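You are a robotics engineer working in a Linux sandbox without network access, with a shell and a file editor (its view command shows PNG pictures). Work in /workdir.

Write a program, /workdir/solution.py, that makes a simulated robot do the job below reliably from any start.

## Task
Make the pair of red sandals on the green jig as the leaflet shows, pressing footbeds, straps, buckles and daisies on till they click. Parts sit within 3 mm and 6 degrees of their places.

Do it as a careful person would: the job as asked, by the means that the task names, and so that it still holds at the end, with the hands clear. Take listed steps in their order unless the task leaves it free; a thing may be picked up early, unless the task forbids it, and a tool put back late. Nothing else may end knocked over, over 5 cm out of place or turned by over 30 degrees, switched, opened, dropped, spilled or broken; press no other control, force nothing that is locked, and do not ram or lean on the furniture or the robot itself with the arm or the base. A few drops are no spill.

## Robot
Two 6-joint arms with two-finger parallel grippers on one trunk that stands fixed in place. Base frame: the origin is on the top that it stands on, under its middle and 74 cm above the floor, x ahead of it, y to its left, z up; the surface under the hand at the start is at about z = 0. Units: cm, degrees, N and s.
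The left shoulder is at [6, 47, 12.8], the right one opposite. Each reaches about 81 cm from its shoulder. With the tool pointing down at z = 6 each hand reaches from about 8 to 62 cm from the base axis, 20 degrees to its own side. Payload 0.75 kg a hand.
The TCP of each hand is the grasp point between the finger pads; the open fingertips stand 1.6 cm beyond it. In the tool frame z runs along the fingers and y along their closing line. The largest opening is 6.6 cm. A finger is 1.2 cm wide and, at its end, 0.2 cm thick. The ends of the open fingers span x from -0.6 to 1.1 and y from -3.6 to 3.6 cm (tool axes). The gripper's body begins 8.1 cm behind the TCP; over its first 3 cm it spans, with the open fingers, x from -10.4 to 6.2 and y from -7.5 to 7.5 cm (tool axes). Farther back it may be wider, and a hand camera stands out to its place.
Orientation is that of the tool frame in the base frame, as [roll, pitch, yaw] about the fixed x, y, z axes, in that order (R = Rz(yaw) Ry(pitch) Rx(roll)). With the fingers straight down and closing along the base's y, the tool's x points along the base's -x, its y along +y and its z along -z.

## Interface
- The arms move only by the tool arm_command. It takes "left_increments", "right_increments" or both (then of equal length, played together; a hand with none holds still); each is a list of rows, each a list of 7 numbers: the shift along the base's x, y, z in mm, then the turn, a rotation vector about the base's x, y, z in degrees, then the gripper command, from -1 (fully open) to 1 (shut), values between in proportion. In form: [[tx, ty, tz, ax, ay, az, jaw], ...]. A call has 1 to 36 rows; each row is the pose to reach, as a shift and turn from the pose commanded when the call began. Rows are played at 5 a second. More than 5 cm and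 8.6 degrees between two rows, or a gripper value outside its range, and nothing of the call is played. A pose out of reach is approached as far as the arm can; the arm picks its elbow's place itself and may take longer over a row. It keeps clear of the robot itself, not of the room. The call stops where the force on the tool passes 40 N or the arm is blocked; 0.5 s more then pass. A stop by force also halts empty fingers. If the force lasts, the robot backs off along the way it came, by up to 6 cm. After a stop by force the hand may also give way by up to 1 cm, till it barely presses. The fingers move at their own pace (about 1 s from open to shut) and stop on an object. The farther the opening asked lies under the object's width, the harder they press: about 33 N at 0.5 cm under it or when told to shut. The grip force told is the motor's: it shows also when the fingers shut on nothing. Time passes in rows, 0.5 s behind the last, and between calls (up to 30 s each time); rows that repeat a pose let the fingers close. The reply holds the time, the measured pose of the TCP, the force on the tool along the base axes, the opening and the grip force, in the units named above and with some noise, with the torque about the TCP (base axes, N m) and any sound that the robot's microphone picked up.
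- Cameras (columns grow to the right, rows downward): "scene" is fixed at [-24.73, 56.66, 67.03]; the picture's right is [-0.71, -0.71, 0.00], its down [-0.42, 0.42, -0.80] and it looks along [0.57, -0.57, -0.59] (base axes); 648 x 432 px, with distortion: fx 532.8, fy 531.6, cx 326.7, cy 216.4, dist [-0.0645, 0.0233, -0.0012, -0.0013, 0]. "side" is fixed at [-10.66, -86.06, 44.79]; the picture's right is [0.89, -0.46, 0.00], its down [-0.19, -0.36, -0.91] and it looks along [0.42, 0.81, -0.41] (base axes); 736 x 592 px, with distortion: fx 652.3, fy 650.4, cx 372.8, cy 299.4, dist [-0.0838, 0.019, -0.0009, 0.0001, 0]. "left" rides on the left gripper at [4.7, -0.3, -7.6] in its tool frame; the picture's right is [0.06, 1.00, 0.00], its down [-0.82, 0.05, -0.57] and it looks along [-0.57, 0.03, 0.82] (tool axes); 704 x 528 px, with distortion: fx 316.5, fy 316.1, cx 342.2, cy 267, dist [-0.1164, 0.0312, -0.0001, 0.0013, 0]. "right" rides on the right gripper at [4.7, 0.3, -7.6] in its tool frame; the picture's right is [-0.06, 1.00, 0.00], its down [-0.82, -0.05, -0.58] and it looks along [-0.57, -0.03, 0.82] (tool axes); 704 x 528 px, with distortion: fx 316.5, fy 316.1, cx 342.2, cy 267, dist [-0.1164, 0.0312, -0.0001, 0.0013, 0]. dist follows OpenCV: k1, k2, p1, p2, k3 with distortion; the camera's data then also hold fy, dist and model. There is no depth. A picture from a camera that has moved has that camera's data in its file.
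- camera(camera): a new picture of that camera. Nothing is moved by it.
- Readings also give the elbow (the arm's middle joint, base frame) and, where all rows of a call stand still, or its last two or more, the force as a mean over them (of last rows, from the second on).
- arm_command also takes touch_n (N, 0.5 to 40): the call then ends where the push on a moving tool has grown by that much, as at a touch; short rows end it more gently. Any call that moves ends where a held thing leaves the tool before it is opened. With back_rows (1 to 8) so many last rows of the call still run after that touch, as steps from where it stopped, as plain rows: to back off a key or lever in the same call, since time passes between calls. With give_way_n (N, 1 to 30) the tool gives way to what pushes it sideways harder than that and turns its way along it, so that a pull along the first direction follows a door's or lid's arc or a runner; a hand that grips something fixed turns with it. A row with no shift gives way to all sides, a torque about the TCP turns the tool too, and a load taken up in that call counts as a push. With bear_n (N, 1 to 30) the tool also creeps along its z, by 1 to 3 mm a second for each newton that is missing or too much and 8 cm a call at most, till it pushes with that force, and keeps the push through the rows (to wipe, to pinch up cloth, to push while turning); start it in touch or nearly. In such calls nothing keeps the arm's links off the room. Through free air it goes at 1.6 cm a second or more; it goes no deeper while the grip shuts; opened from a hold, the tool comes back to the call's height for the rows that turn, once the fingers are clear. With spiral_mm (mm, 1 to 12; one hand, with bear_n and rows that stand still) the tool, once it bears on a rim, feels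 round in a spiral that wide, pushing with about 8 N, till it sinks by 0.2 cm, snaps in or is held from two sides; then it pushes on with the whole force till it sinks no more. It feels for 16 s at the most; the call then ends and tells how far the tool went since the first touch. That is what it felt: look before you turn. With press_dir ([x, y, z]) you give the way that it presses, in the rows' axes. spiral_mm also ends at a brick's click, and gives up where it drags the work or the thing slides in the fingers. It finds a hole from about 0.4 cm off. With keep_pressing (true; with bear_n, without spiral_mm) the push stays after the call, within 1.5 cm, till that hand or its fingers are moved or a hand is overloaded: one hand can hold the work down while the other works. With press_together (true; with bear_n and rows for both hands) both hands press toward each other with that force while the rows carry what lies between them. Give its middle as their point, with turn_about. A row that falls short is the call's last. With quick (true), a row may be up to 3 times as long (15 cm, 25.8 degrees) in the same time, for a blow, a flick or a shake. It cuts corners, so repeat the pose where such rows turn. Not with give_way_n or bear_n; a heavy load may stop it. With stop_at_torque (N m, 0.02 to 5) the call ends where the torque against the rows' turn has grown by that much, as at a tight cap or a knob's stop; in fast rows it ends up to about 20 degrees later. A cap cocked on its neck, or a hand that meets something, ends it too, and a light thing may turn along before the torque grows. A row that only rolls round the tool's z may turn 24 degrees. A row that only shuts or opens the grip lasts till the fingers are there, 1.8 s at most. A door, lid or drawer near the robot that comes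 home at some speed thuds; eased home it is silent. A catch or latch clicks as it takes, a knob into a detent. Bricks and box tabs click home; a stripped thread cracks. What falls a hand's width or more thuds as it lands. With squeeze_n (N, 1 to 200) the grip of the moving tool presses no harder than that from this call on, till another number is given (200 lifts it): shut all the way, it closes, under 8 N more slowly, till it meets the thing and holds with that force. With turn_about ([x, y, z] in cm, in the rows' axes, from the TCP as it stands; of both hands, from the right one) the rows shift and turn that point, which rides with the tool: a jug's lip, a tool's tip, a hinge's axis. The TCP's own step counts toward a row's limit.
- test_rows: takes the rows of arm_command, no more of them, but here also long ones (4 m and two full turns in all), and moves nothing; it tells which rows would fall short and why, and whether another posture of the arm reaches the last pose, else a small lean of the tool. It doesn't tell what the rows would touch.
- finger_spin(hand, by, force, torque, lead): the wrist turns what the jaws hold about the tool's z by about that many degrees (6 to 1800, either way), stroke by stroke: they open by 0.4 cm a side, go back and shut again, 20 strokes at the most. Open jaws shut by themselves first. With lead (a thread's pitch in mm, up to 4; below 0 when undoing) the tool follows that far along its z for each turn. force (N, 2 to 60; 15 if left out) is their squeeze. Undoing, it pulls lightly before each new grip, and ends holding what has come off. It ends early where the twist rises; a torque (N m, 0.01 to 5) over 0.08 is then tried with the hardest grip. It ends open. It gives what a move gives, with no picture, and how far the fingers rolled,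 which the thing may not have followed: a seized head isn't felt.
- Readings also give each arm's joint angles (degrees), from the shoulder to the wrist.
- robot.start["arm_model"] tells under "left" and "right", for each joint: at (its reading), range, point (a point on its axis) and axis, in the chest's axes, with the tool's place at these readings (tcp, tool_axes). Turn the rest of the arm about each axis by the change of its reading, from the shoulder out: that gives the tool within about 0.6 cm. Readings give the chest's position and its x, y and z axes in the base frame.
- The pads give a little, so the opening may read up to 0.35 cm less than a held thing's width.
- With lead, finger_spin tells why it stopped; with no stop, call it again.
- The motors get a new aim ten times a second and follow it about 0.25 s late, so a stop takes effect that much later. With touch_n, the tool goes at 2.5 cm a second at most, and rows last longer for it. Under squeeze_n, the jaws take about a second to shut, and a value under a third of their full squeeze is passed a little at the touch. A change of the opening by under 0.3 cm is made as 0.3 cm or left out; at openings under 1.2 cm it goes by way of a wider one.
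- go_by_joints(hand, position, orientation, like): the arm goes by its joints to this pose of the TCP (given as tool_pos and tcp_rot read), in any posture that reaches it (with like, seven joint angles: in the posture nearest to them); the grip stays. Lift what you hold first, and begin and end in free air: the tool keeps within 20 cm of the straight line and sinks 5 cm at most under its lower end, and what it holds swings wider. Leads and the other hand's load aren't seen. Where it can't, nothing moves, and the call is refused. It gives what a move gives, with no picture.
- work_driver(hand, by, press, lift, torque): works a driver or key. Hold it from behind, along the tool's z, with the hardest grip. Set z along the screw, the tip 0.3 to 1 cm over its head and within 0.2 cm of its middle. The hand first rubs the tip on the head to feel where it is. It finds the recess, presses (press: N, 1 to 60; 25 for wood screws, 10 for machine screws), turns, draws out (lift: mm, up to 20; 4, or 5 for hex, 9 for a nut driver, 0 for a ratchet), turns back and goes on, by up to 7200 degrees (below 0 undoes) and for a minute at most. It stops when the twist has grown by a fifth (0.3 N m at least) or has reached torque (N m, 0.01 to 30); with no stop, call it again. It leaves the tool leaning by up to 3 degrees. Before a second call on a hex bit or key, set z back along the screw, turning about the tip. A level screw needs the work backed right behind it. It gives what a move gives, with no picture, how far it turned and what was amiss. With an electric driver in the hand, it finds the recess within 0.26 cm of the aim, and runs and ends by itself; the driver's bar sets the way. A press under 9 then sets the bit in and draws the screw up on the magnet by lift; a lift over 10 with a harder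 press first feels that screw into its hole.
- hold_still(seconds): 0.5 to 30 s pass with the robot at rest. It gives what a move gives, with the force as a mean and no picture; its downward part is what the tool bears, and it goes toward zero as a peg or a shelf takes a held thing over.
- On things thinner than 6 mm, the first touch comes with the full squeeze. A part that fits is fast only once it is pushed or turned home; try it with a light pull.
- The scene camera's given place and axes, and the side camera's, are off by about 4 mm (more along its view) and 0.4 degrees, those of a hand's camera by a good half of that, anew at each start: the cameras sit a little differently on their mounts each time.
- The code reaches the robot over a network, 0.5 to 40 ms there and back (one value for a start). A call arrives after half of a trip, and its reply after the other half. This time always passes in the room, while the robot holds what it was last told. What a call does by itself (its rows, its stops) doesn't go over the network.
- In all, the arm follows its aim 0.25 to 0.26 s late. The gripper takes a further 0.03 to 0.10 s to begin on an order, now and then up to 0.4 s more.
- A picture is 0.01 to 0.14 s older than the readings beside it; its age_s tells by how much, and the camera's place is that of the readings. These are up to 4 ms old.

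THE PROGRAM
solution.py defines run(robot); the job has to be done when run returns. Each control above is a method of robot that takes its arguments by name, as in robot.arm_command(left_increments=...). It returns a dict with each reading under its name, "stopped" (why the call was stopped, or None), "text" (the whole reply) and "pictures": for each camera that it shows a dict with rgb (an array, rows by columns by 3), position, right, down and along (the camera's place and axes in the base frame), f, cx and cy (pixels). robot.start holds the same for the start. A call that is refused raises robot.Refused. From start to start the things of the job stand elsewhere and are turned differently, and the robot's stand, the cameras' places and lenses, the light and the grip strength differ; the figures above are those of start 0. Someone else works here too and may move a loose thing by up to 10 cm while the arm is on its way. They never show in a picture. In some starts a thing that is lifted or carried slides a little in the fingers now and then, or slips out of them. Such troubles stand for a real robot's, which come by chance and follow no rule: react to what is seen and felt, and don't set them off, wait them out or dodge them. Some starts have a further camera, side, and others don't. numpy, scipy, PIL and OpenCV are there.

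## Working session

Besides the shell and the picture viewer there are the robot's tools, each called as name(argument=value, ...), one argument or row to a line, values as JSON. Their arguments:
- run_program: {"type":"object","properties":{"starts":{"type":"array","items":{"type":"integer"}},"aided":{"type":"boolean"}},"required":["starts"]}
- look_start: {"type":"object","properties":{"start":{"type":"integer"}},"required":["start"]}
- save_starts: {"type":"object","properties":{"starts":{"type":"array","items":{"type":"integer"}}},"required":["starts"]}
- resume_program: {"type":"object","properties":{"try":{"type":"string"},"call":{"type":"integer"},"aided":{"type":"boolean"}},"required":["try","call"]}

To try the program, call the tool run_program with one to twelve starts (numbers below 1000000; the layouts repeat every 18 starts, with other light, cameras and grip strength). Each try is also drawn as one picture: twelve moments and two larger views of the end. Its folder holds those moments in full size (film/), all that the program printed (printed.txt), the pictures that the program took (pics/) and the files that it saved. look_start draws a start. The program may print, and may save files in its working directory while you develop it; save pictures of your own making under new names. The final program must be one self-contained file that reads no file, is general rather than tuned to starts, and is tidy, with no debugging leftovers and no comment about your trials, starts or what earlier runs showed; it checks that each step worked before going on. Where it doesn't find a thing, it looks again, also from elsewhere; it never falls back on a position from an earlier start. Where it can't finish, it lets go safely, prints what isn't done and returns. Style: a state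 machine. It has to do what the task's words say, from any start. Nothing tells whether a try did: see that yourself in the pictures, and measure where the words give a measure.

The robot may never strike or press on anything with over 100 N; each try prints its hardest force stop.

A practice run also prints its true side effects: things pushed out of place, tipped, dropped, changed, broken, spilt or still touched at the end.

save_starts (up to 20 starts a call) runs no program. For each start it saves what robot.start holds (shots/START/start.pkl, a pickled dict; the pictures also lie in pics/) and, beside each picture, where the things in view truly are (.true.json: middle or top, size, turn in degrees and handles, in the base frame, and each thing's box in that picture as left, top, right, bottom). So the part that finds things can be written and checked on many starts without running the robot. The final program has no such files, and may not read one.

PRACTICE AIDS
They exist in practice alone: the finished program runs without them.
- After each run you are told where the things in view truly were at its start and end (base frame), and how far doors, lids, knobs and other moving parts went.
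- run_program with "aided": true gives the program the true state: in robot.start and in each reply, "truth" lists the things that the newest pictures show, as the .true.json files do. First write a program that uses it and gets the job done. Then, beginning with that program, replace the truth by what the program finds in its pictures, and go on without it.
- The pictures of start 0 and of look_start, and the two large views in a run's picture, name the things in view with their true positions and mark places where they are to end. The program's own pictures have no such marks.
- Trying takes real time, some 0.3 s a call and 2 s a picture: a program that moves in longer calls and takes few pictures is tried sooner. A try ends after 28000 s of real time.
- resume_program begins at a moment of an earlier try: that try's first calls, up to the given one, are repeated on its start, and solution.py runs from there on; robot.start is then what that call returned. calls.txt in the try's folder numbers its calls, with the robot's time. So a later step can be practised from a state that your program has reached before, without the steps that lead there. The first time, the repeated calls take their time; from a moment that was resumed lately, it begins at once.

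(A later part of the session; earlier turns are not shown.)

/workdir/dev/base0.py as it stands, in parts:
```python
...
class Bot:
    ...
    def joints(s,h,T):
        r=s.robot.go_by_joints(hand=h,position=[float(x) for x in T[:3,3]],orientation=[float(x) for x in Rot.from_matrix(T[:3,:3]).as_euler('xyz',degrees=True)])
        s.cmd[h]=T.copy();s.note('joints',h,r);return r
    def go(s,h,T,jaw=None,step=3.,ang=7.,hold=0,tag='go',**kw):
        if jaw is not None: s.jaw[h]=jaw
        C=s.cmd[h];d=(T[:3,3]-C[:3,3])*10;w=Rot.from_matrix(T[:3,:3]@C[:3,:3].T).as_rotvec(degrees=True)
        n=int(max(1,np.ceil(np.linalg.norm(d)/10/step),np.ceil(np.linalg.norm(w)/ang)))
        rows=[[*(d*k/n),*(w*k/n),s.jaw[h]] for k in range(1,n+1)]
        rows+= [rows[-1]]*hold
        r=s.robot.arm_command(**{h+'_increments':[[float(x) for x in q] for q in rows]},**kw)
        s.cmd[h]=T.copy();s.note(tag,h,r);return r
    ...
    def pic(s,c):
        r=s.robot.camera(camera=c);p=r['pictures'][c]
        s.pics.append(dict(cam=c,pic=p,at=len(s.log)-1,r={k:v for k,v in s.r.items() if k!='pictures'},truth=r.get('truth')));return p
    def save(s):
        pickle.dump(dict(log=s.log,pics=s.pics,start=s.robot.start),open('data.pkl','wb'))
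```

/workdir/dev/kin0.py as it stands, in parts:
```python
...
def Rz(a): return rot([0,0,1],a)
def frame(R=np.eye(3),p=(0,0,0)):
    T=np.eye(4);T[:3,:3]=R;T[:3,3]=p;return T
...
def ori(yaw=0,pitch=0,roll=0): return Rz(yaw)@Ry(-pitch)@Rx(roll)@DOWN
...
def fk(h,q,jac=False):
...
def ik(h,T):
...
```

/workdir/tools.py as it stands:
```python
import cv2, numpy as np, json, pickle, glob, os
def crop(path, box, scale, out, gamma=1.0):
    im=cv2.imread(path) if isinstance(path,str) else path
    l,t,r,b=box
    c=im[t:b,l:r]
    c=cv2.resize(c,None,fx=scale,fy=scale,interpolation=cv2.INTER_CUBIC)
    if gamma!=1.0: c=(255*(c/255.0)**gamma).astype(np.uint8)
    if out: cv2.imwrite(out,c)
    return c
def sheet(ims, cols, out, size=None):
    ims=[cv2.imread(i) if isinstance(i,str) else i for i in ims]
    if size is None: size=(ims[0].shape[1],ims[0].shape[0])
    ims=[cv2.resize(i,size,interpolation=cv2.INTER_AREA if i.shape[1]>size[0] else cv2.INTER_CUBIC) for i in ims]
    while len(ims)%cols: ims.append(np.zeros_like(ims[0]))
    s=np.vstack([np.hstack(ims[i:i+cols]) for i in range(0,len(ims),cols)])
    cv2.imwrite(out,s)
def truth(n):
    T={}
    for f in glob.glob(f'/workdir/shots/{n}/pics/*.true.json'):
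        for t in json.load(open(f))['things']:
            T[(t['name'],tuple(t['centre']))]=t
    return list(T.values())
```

```bash
cd /workdir; python3 -c "
from tools import *
d=pickle.load(open('runs/005_start4/data.pkl','rb'))
sheet([p['pic']['rgb'][:,:,::-1].copy() for p in d['pics'][:12]],3,'tmp/a.png')
print(d['pics'][0]['pic'].keys(), d['pics'][0]['pic']['position'], d['pics'][0]['pic']['right'])
"
```

```text
dict_keys(['position', 'right', 'down', 'along', 'f', 'cx', 'cy', 'fy', 'dist', 'model', 'age_s', 'rgb']) [31.33  4.99 21.01] [-0.0688  0.9915 -0.1103]
```

View /workdir/tmp/a.png

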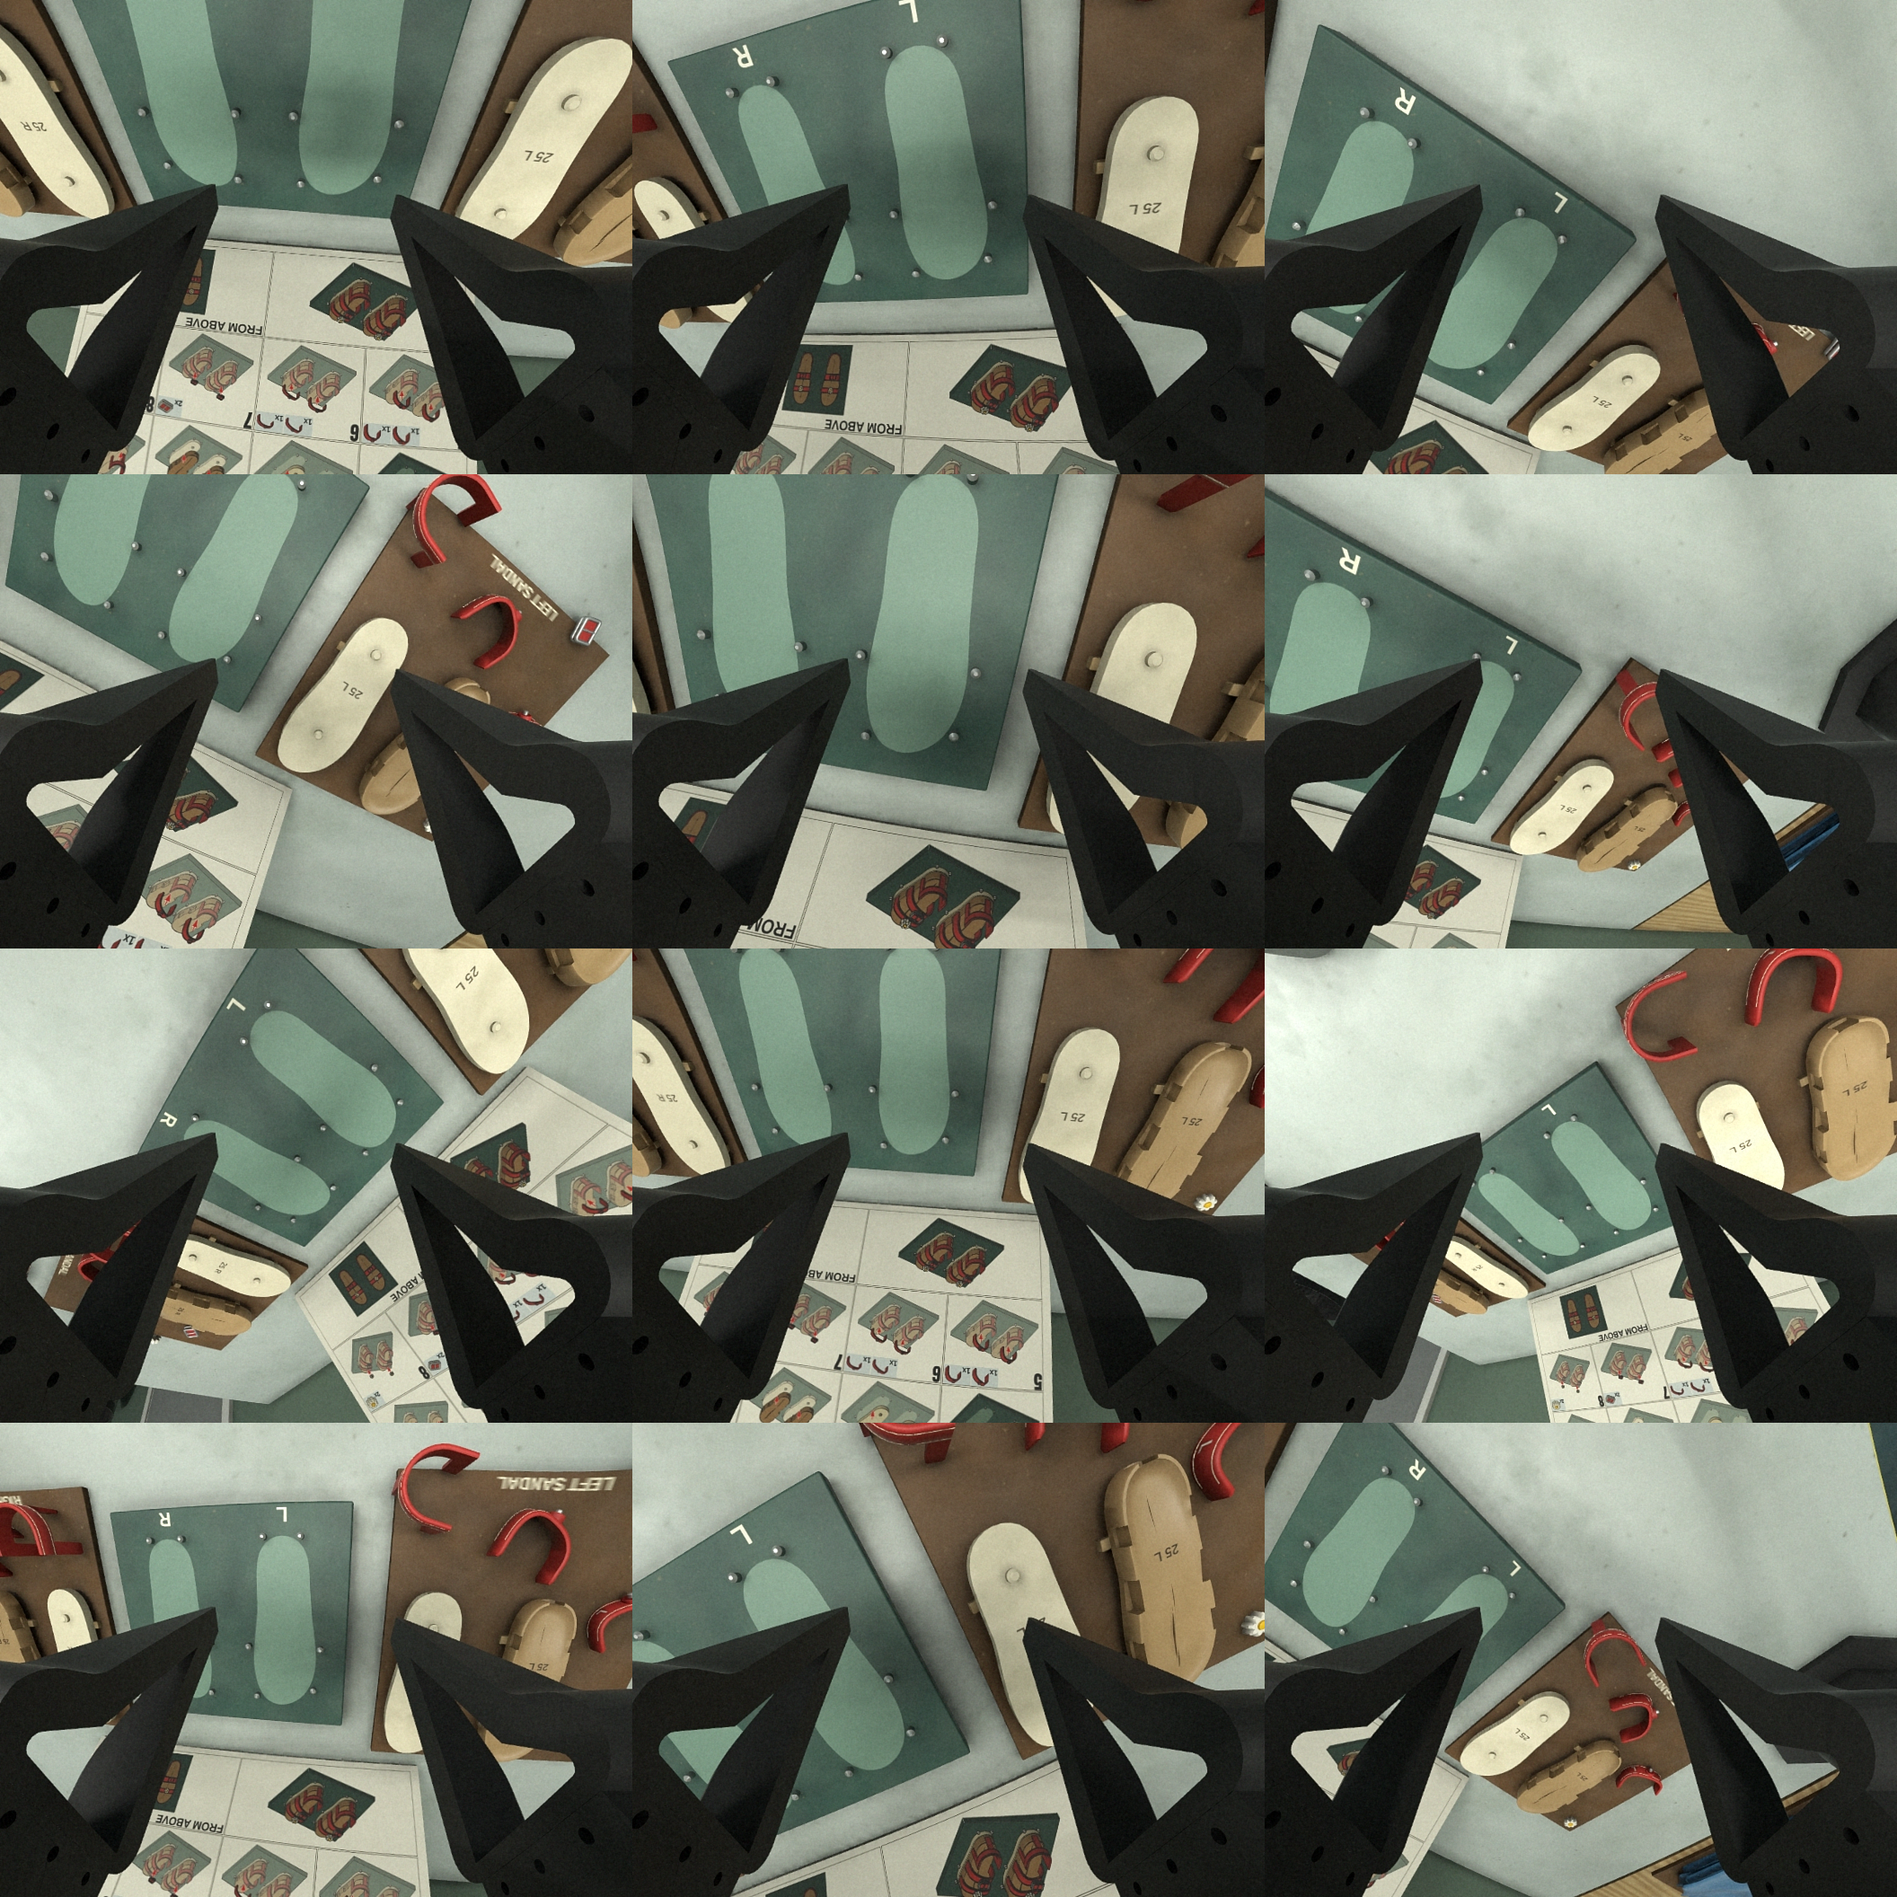

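```bash
cd /workdir; cat > dev/vis0.py <<'EOF'
import sys; sys.path.insert(0,'/workdir/dev'); sys.path.insert(0,'/workdir')
from kin0 import *
import cv2
from scipy.optimize import least_squares
_maps={}
class View:
    def __init__(s,p):
        h,w=p['rgb'].shape[:2];key=(w,h,p['f'],p['cx'])
        s.f=p['f'];s.cx=p['cx']+30;s.cy=p['cy']+22;s.w=w+60;s.h=h+44
        if key not in _maps:
            K=np.array([[p['f'],0,p['cx']],[0,p.get('fy',p['f']),p['cy']],[0,0,1]]);K2=np.array([[s.f,0,s.cx],[0,s.f,s.cy],[0,0,1]])
            _maps[key]=cv2.initUndistortRectifyMap(K,np.array(p['dist'],float),None,K2,(s.w,s.h),cv2.CV_32FC1)
        mx,my=_maps[key]
        s.img=cv2.remap(p['rgb'].astype(np.float32),mx,my,cv2.INTER_CUBIC,borderMode=cv2.BORDER_REPLICATE).clip(0,255)
        s.valid=(mx>0)&(mx<w-1)&(my>0)&(my<h-1)
        R=np.column_stack([p['right'],p['down'],p['along']]);U,_,Vt=np.linalg.svd(R)
        s.T=frame(U@Vt,p['position']);s.T0=s.T.copy()
    def proj(s,P,T=None):
        T=s.T if T is None else T
        c=(np.asarray(P,float)-T[:3,3])@T[:3,:3]
        return c[...,:2]/np.maximum(c[...,2:],1e-3)*s.f+[s.cx,s.cy]
    def rays(s,uv):
        uv=np.asarray(uv,float);d=np.concatenate([(uv-[s.cx,s.cy])/s.f,np.ones(uv.shape[:-1]+(1,))],-1)
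        return d@s.T[:3,:3].T
    def onplane(s,uv,z):
        d=s.rays(uv);return s.T[:3,3]+d*((z-s.T[2,3])/d[...,2:])
    def bgr(s): return np.ascontiguousarray(s.img[:,:,::-1]).astype(np.uint8)
    def ortho(s,F,x0,x1,y0,y1,res,z=0):
        X,Y=np.meshgrid(np.arange(x0,x1,res),np.arange(y1,y0,-res))
        P=np.stack([X,Y,0*X+z],-1)@F[:3,:3].T+F[:3,3];uv=s.proj(P).astype(np.float32)
        return cv2.remap(s.img*s.valid[...,None],uv[...,0],uv[...,1],cv2.INTER_LINEAR)
def exp6(x): return frame(Rot.from_rotvec(x[3:]).as_matrix(),x[:3])
def log6(T): return np.r_[T[:3,3],Rot.from_matrix(T[:3,:3]).as_rotvec()]
EOF
python3 -c "
import sys; sys.path.insert(0,'dev')
from vis0 import *
from tools import *
d=pickle.load(open('runs/005_start4/data.pkl','rb'))
ims=[]
for i in (9,8,6,13,14,15):
    v=View(d['pics'][i]['pic']); im=v.bgr()
    C=np.array([[x,y,1.5] for x,y in ((35.4-10.75,-11.5),(35.4-10.75,11.5),(35.4+10.75,11.5),(35.4+10.75,-11.5))])
    cv2.polylines(im,[v.proj(C).astype(np.int32)],True,(0,0,255),1)
    ims.append(im)
sheet(ims,3,'tmp/a.png')
"
```

```text
(no output)
```

View /workdir/tmp/a.png

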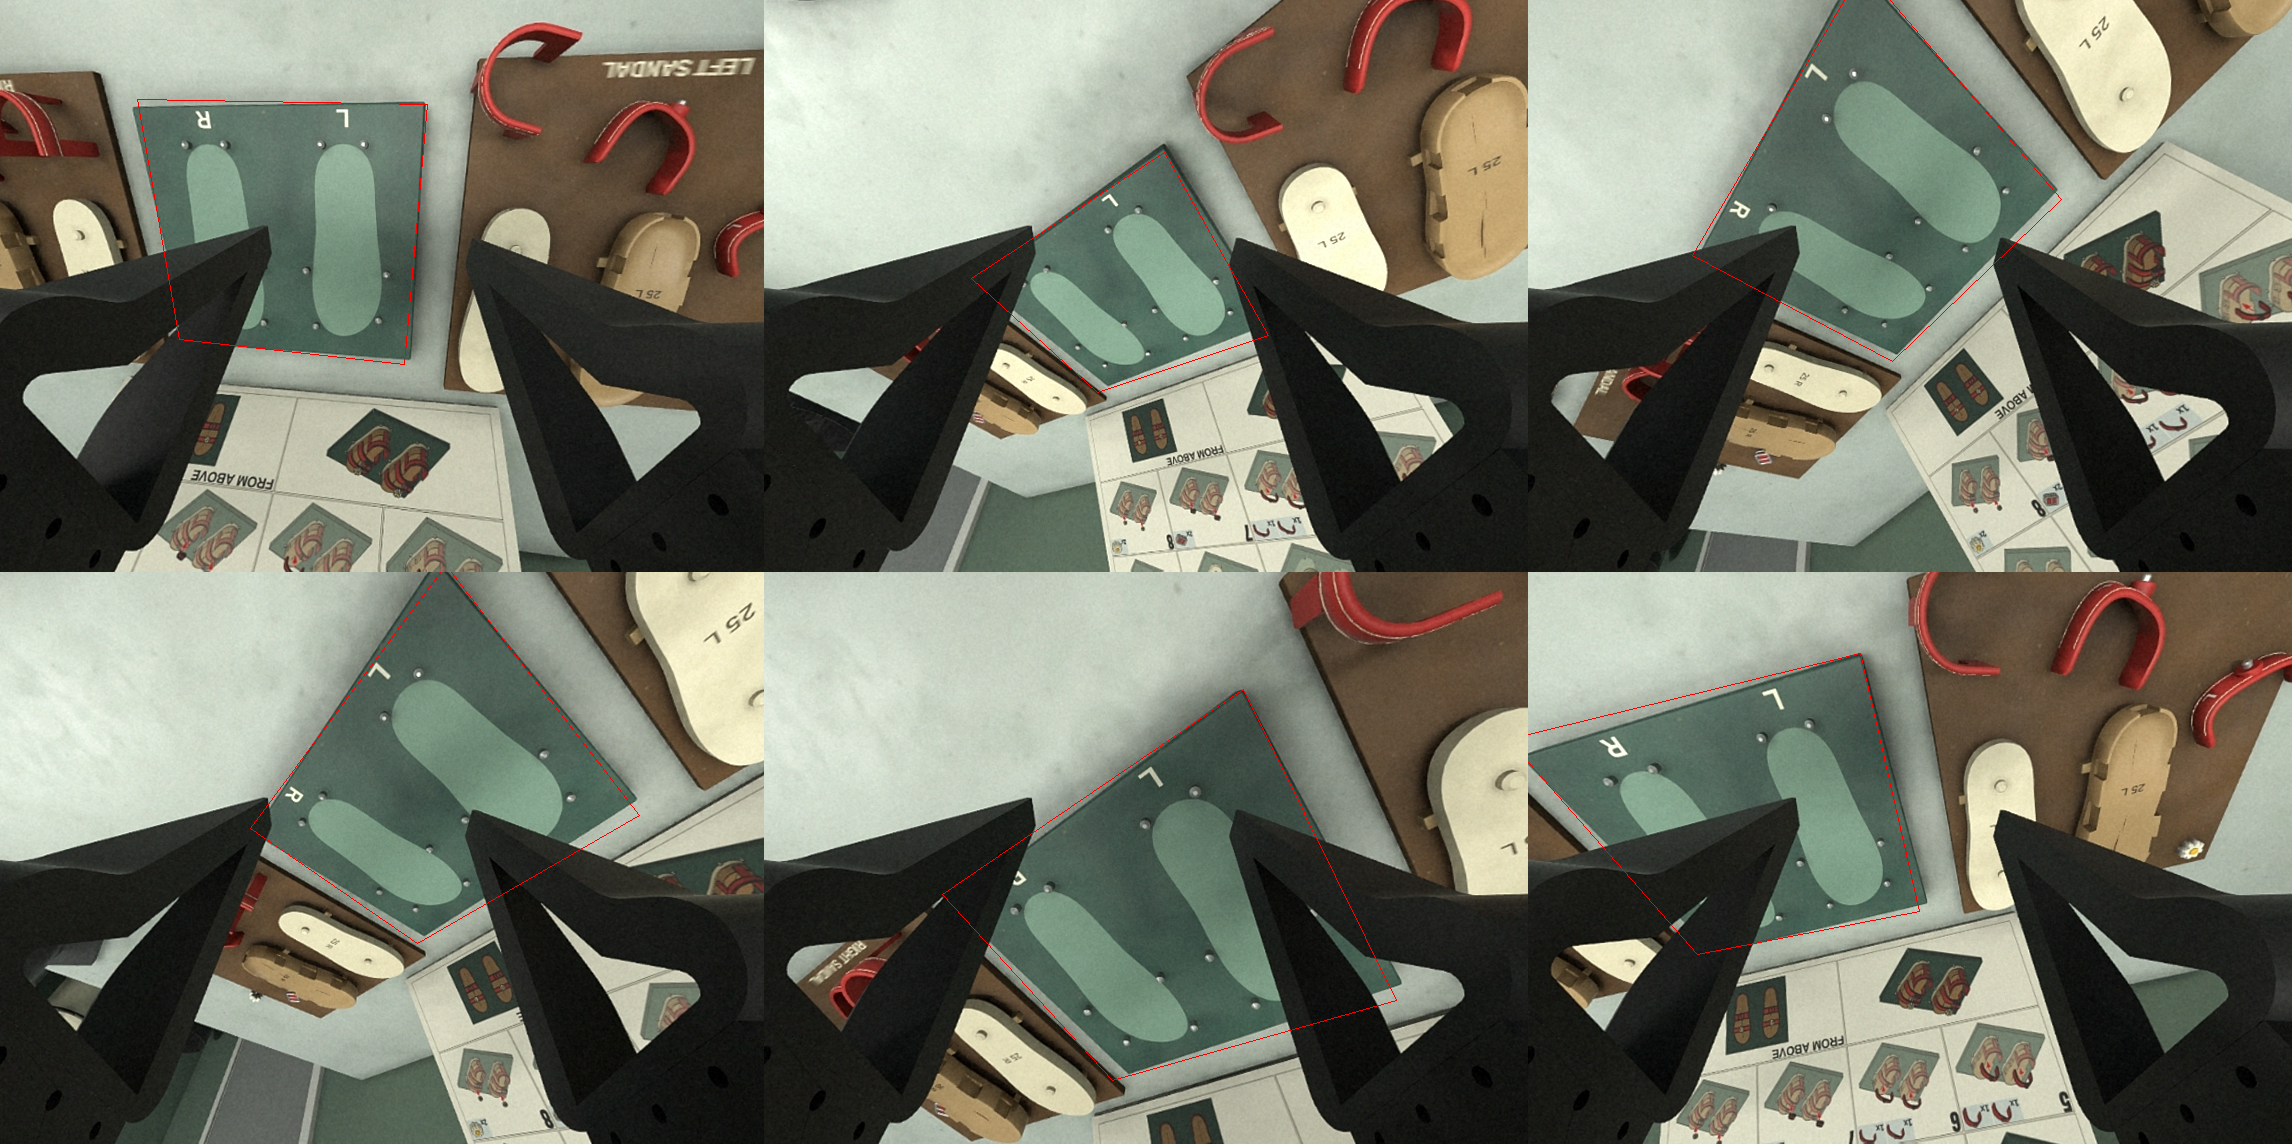

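```bash
cd /workdir; cat > dev/j1.py <<'EOF'
from vis0 import *
from tools import *
d=pickle.load(open('/workdir/runs/005_start4/data.pkl','rb'))
J=frame(Rz(-90),[35.4,0,0])
def profile(v,img,uv,n,L):
    s=np.arange(-L,L+.01,.5);t=np.c_[-n[:,1],n[:,0]]
    out=0
    for k in(-1,0,1):
        P=(uv[:,None]+s[None,:,None]*n[:,None]+k*t[:,None]).astype(np.float32)
        out=out+cv2.remap(img,P[...,0],P[...,1],cv2.INTER_LINEAR)/3
    return s,out
def rect(z,hx=11.5,hy=10.75):
    C=np.array([[-hx,-hy,z],[hx,-hy,z],[hx,hy,z],[-hx,hy,z]]);P=[];D=[]
    for i in range(4):
        a,b=C[i],C[(i+1)%4]
        for t in np.linspace(.03,.97,50): P.append(a+(b-a)*t);D.append((b-a)/np.linalg.norm(b-a))
    return np.array(P),np.array(D)
ims=[]
for i in (9,6,15,13):
    v=View(d['pics'][i]['pic']);g=cv2.GaussianBlur(v.img,(0,0),.8)
    feat=g[...,0].copy(); dark=cv2.dilate((g.max(2)<55).astype(np.uint8),np.ones((9,9)))
    P,D=rect(1.5);Nn=np.c_[D[:,1],-D[:,0],0*D[:,0]]
    P=P@J[:3,:3].T+J[:3,3];D=D@J[:3,:3].T;Nn=Nn@J[:3,:3].T
    P[((v.T[:3,3]-P)*Nn).sum(1)>0,2]=0
    for L in(16,10,5,3):
        uv=v.proj(P);n=v.proj(P+.01*D)-uv;n=np.c_[-n[:,1],n[:,0]];n/=np.linalg.norm(n,axis=1)[:,None]
        n*=np.sign(((v.proj(P+.01*Nn)-uv)*n).sum(1))[:,None]
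        s,pr=profile(v,feat,uv,n,L);_,dk=profile(v,dark.astype(np.float32)+~v.valid,uv,n,L)
        gr=np.gradient(pr,axis=1);k=gr.argmax(1);ok=(dk.max(1)==0)&(gr.max(1)>4)&(uv>5).all(1)
        tgt=uv+s[k][:,None]*n
        f=lambda x:((v.proj(P[ok],v.T@exp6(x))-tgt[ok])*n[ok]).sum(1)
        r=least_squares(f,np.zeros(6),loss='cauchy',f_scale=L/5);v.T=v.T@exp6(r.x)
    print(i,ok.sum(),np.median(np.abs(r.fun)),log6(inv(v.T0)@v.T).round(3))
    o=v.ortho(J,-12,12,-11.5,11.5,.025,1.5)[...,::-1].astype(np.uint8).copy()
    for x in range(-12,13): cv2.line(o,(int((x+12)/.025),0),(int((x+12)/.025),8 if x%5 else 20),(0,0,255))
    for y in range(-11,12): cv2.line(o,(0,int((11.5-y)/.025)),(8 if y%5 else 20,int((11.5-y)/.025)),(0,0,255))
    ims.append(o)
sheet(ims,2,'/workdir/tmp/a.png')
cv2.imwrite('/workdir/tmp/ortho.png',ims[1])
EOF
cd dev; python3 j1.py
```

```text
9 164 0.01173046688994838 [-0.219 -1.065 -0.211 -0.043 -0.003  0.04 ]
6 160 0.0 [-0.663 -0.322 -0.446 -0.027  0.015  0.044]
15 151 0.005067194007060901 [-0.359 -0.783 -0.563 -0.046 -0.009  0.043]
13 161 0.009353578619210063 [-0.503 -0.51  -0.233 -0.026  0.007  0.057]
```

View /workdir/tmp/a.png

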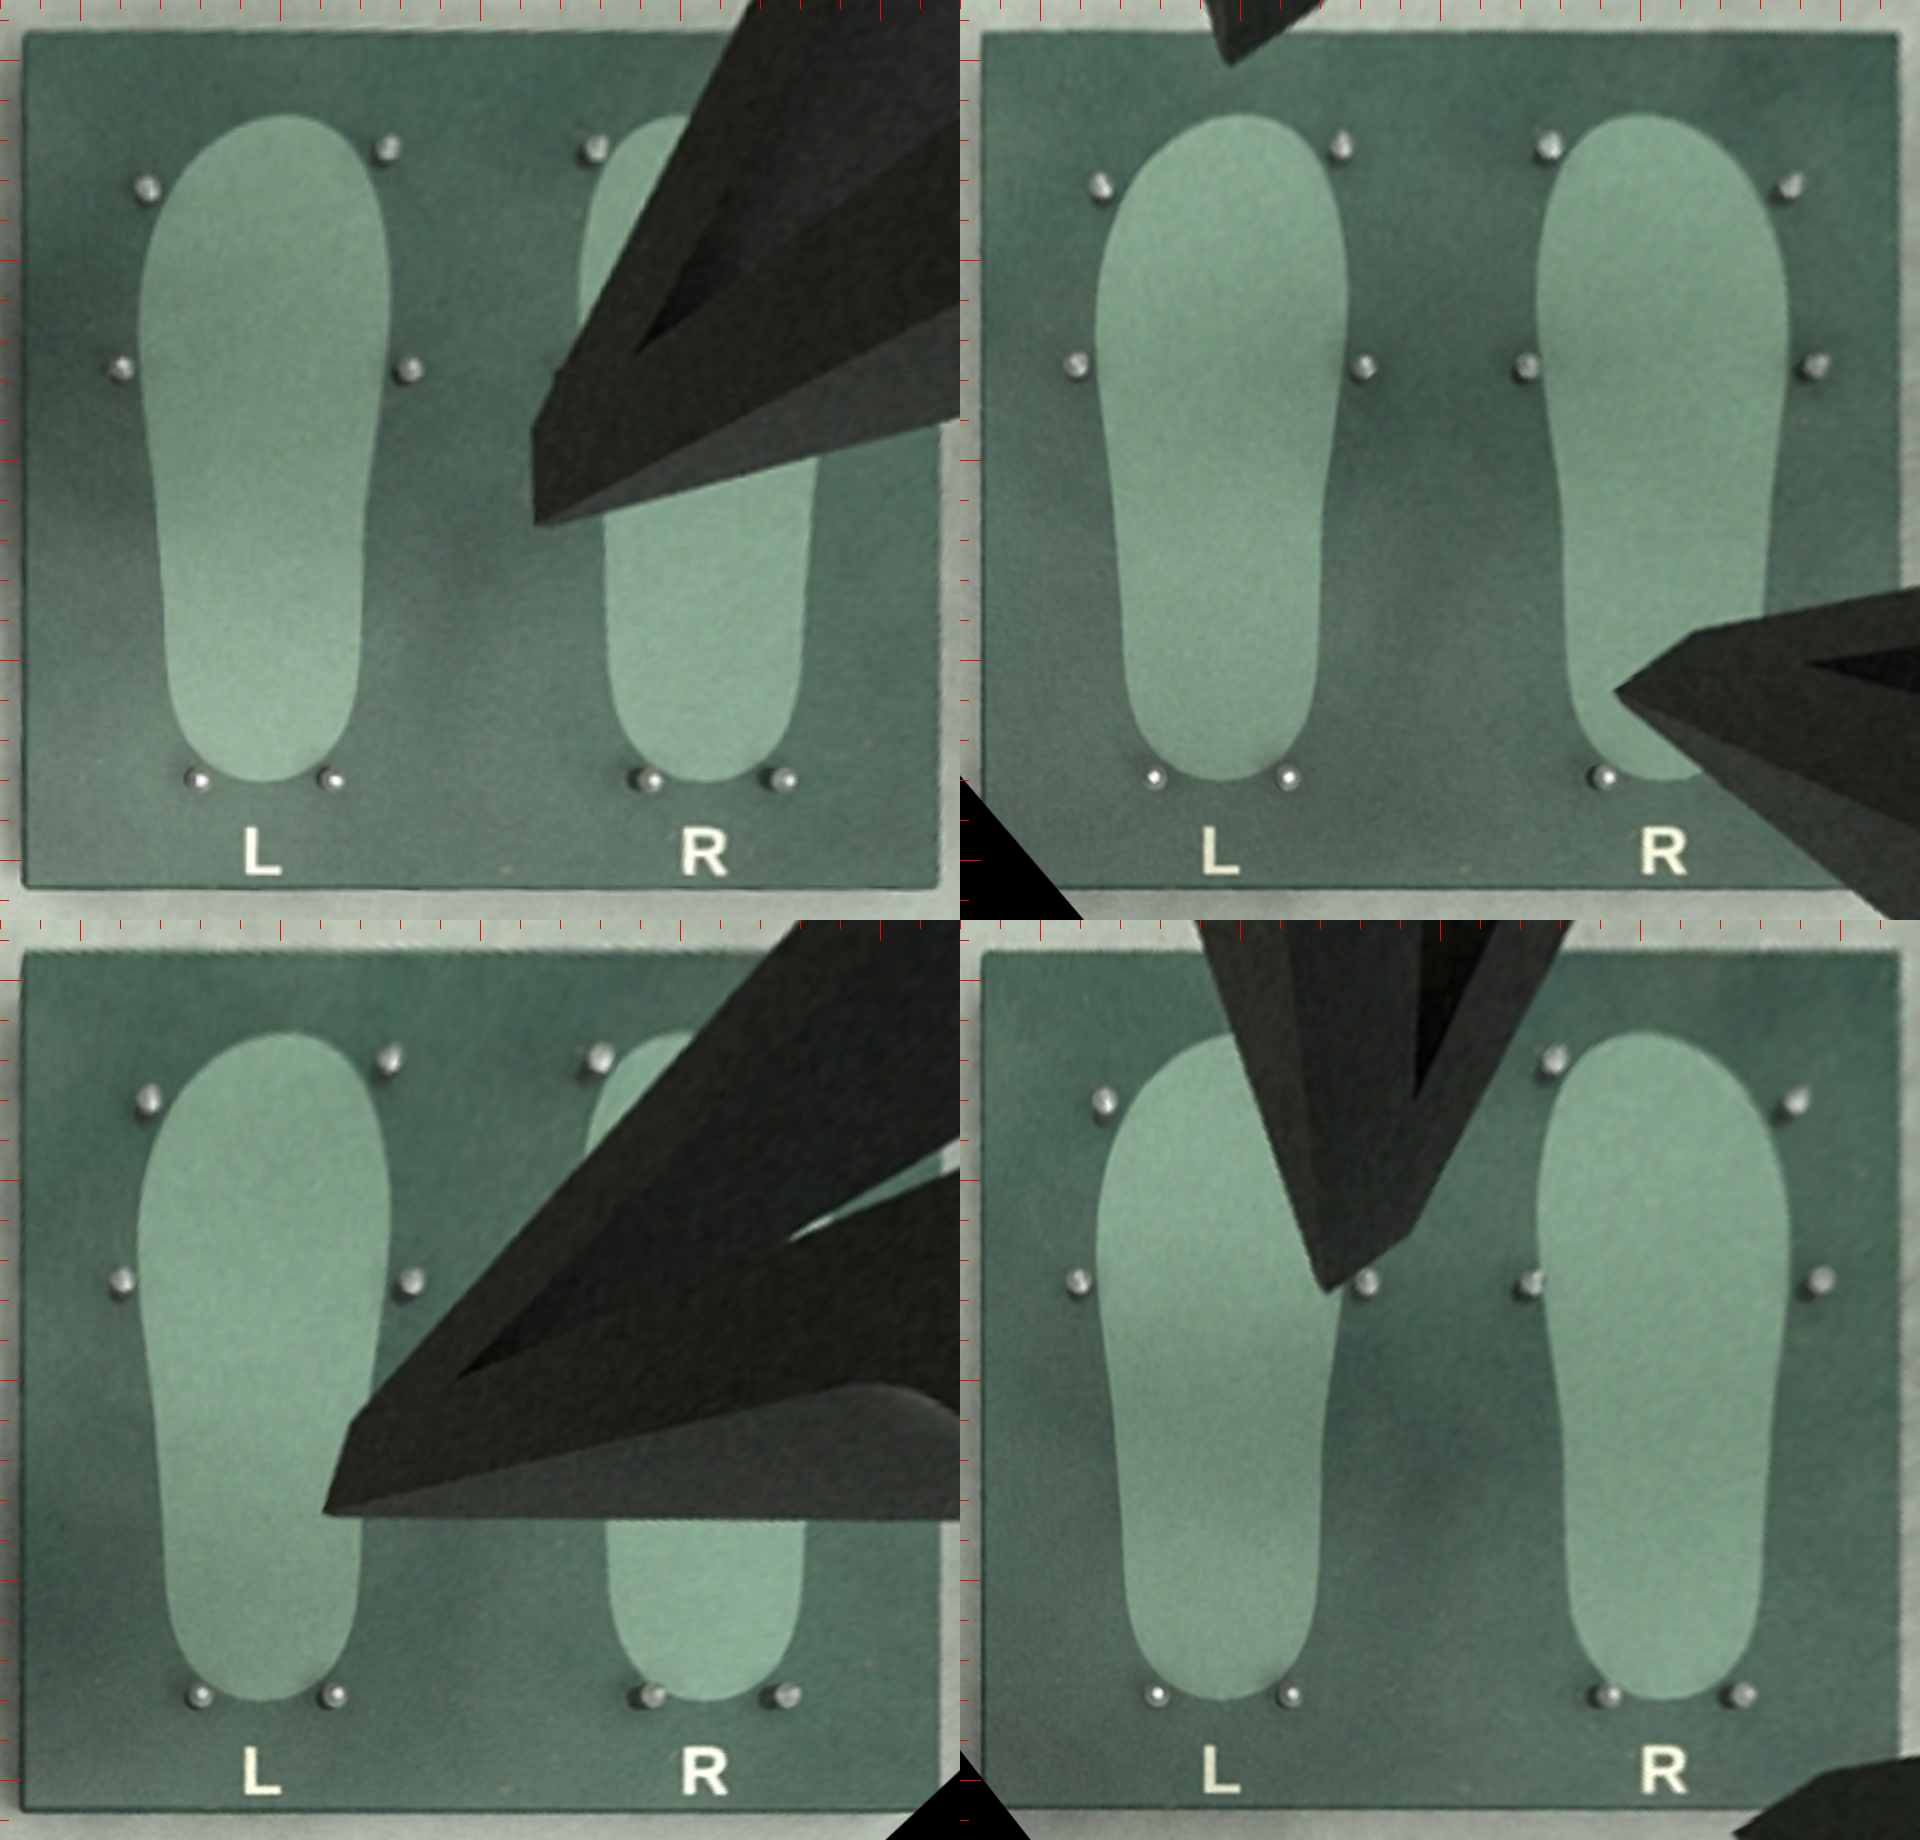

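```bash
cd /workdir; cat >> dev/base0.py <<'EOF'
CAM=np.array([4.7,0,-7.6])
LO=np.array([-175,-104,2,-175,-105,-175]);HI=np.array([175,70,178,175,126,175])
def ok_ik(h,T,m=4):
    q=ik(h,T)
    return q is not None and (q>LO+m).all() and (q<HI-m).all() and q[2]>24
GP=np.array([[x,y,1.6] for x in(-.6,1.1) for y in(-3.6,3.6)]+[[x,y,z] for x in(-10.4,6.2) for y in(-7.5,7.5) for z in(-8.1,-14)])
def look_pose(target,dist,az,el,off=14):
    # camera ray through the free upper half of the picture, heading az, el degrees under the horizon
    R=ori(az,90-el-off)
    d=Rz(az)@np.array([np.cos(np.radians(el)),0,-np.sin(np.radians(el))])
    return frame(R,np.asarray(target)-dist*d-R@CAM)
def safe(h,T,zmin=6.5,leaf=48):
    P=GP@T[:3,:3].T+T[:3,3]
    return ok_ik(h,T) and P[:,2].min()>zmin and not((P[:,0]-leaf>P[:,2]*.7)&(np.abs(P[:,1])<27)).any() and np.hypot(P[:,0],P[:,1]).min()>9
EOF
cat > solution.py <<'EOF'
import sys; sys.path.insert(0,'/workdir/dev')
from base0 import *
def tour(b,h,targets):
    for tg,zmin,views in targets:
        for dist,az,el in views:
            for extra in range(0,9):
                T=look_pose(tg,dist+extra,az,el)
                if safe(h,T,zmin): break
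            else: print('skip',tg,dist,az,el);continue
            q0=ik(h,b.cmd[h]);q1=ik(h,T)
            C=b.cmd[h].copy();C[2,3]=max(C[2,3],T[2,3],11)
            w=Rot.from_matrix(T[:3,:3]@C[:3,:3].T).magnitude()
            if w>0.6 or np.linalg.norm(T[:3,3]-C[:3,3])>6:
                b.go(h,C)
                if abs(q1[5]-q0[5])>150:
                    M=fk(h,(q0+q1)/2);M[2,3]=max(M[2,3],14);b.go(h,M,ang=8.4)
                U=T.copy();U[2,3]=C[2,3];b.go(h,U,ang=8.4)
            r=b.go(h,T,hold=2)
            if r['stopped']: print(r['stopped'])
            b.pic(h);b.pics[-1]['tg']=tg
def run(robot):
    b=Bot(robot)
    b.joints('right',frame(ori(),[25,-32,25]));b.joints('left',frame(ori(),[30,20,18]))
    std=[(12,0,88),(12,0,60),(12,0,40),(12,-50,50),(12,-90,75),(12,-90,45),(12,-130,55),(12,50,50),(12,90,45)]
    big=[(17,0,88),(17,0,55),(16,-45,50),(16,-90,85),(15,-90,45),(16,-130,55),(16,45,50),(15,90,45)]
    tour(b,'left',[([26.3,19,3],6.5,std),([26.4,25,2],6.5,std),([26.5,36.3,3],6.5,std),([39,37.4,1.3],3.8,[(10,0,88),(9,0,55),(9,0,35),(9,-60,40),(9,-90,60),(9,60,40)]),([37,28.7,2.4],5,big),([44,28.7,2.4],5,big[:5]),([40.2,19,2.4],5,big)])
    b.go('left',frame(ori(),[30,30,22]))
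    tour(b,'right',[([26.5,-27.5,3.4],7,[(d,-a,e) for d,a,e in std]),([16.8,-34.3,.8],4,[(d,-a,e) for d,a,e in std]),([36,-28.7,2.4],5,[(d,-a,e) for d,a,e in big]),([33.8,-3,2],4,[(d,-a,e) for d,a,e in big])])
    b.save()
EOF
```

```text
(no output)
```

run_program(
  starts=[32],
)

```text
start 32: the program ran to its end; ended at 333 s after 318 calls; force stops 0; side effects: none; picture: runs/006_start32/film.png
truly, at the start (base frame, cm): sandal jig middle [33.8, -0.8, 1.3], turned 9.0 degrees; left child outsole middle [40.2, 19.0, 2.3], turned -90.0 degrees; right child outsole middle [40.2, -19.0, 2.3], turned -90.0 degrees; left child footbed middle [40.2, 28.7, 2.4], turned -90.0 degrees; heel strap middle [26.2, 19.0, 3.1], turned -90.0 degrees; left instep strap middle [26.4, 25.1, 1.9], turned -9.0 degrees; buckle middle [41.2, 38.7, 1.2], turned 123.0 degrees; left toe strap middle [26.5, 36.3, 2.9], turned -90.0 degrees; daisy button middle [37.2, 36.1, 1.3], turned 160.0 degrees; right child footbed middle [40.2, -28.7, 2.4], turned -90.0 degrees; heel strap middle [26.2, -19.0, 3.1], turned -90.0 degrees; right instep strap middle [26.5, -27.5, 3.4], turned -90.0 degrees; buckle middle [44.7, -34.5, 1.2], turned 167.0 degrees; right toe strap middle [16.8, -34.3, 0.8], turned 82.0 degrees; daisy button middle [53.6, -37.1, 0.5], turned 168.0 degrees; left sandal board middle [36.0, 27.5, 0.8], turned -90.0 degrees
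truly, at the end (base frame, cm): sandal jig middle [33.8, -0.8, 1.3], turned 9.0 degrees; left child outsole middle [40.2, 19.0, 2.3], turned -90.0 degrees; right child outsole middle [40.2, -19.0, 2.3], turned -90.0 degrees; left child footbed middle [40.2, 28.7, 2.4], turned -90.0 degrees; heel strap middle [26.2, 19.0, 3.1], turned -90.0 degrees; left instep strap middle [26.4, 25.1, 1.9], turned -9.0 degrees; buckle middle [41.2, 38.7, 1.2], turned 123.0 degrees; left toe strap middle [26.5, 36.3, 2.9], turned -90.0 degrees; daisy button middle [37.2, 36.1, 1.3], turned 160.0 degrees; right child footbed middle [40.2, -28.7, 2.4], turned -90.0 degrees; heel strap middle [26.2, -19.0, 3.1], turned -90.0 degrees; right instep strap middle [26.5, -27.5, 3.4], turned -90.0 degrees; buckle middle [44.7, -34.5, 1.2], turned 167.0 degrees; right toe strap middle [15.3, -29.3, 0.8], turned 83.0 degrees; daisy button middle [53.6, -37.1, 0.5], turned 168.0 degrees; left sandal board middle [36.0, 27.5, 0.8], turned -90.0 degrees
skip [33.8, -3, 2] 15 -90 45
```

```bash
cd /workdir; python3 -c "
import sys; sys.path.insert(0,'dev')
from vis0 import *
from tools import *
d=pickle.load(open('runs/006_start32/data.pkl','rb'))
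ims=[]
for i,p in enumerate(d['pics']):
    im=p['pic']['rgb'][0:300,130:560,::-1].copy(); cv2.putText(im,str(i),(5,25),0,.8,(255,255,0),2); ims.append(im)
print(len(ims))
sheet(ims[:27],5,'tmp/a.png');sheet(ims[27:54],5,'tmp/b.png');sheet(ims[54:],5,'tmp/c.png')
"
```

```text
87
```

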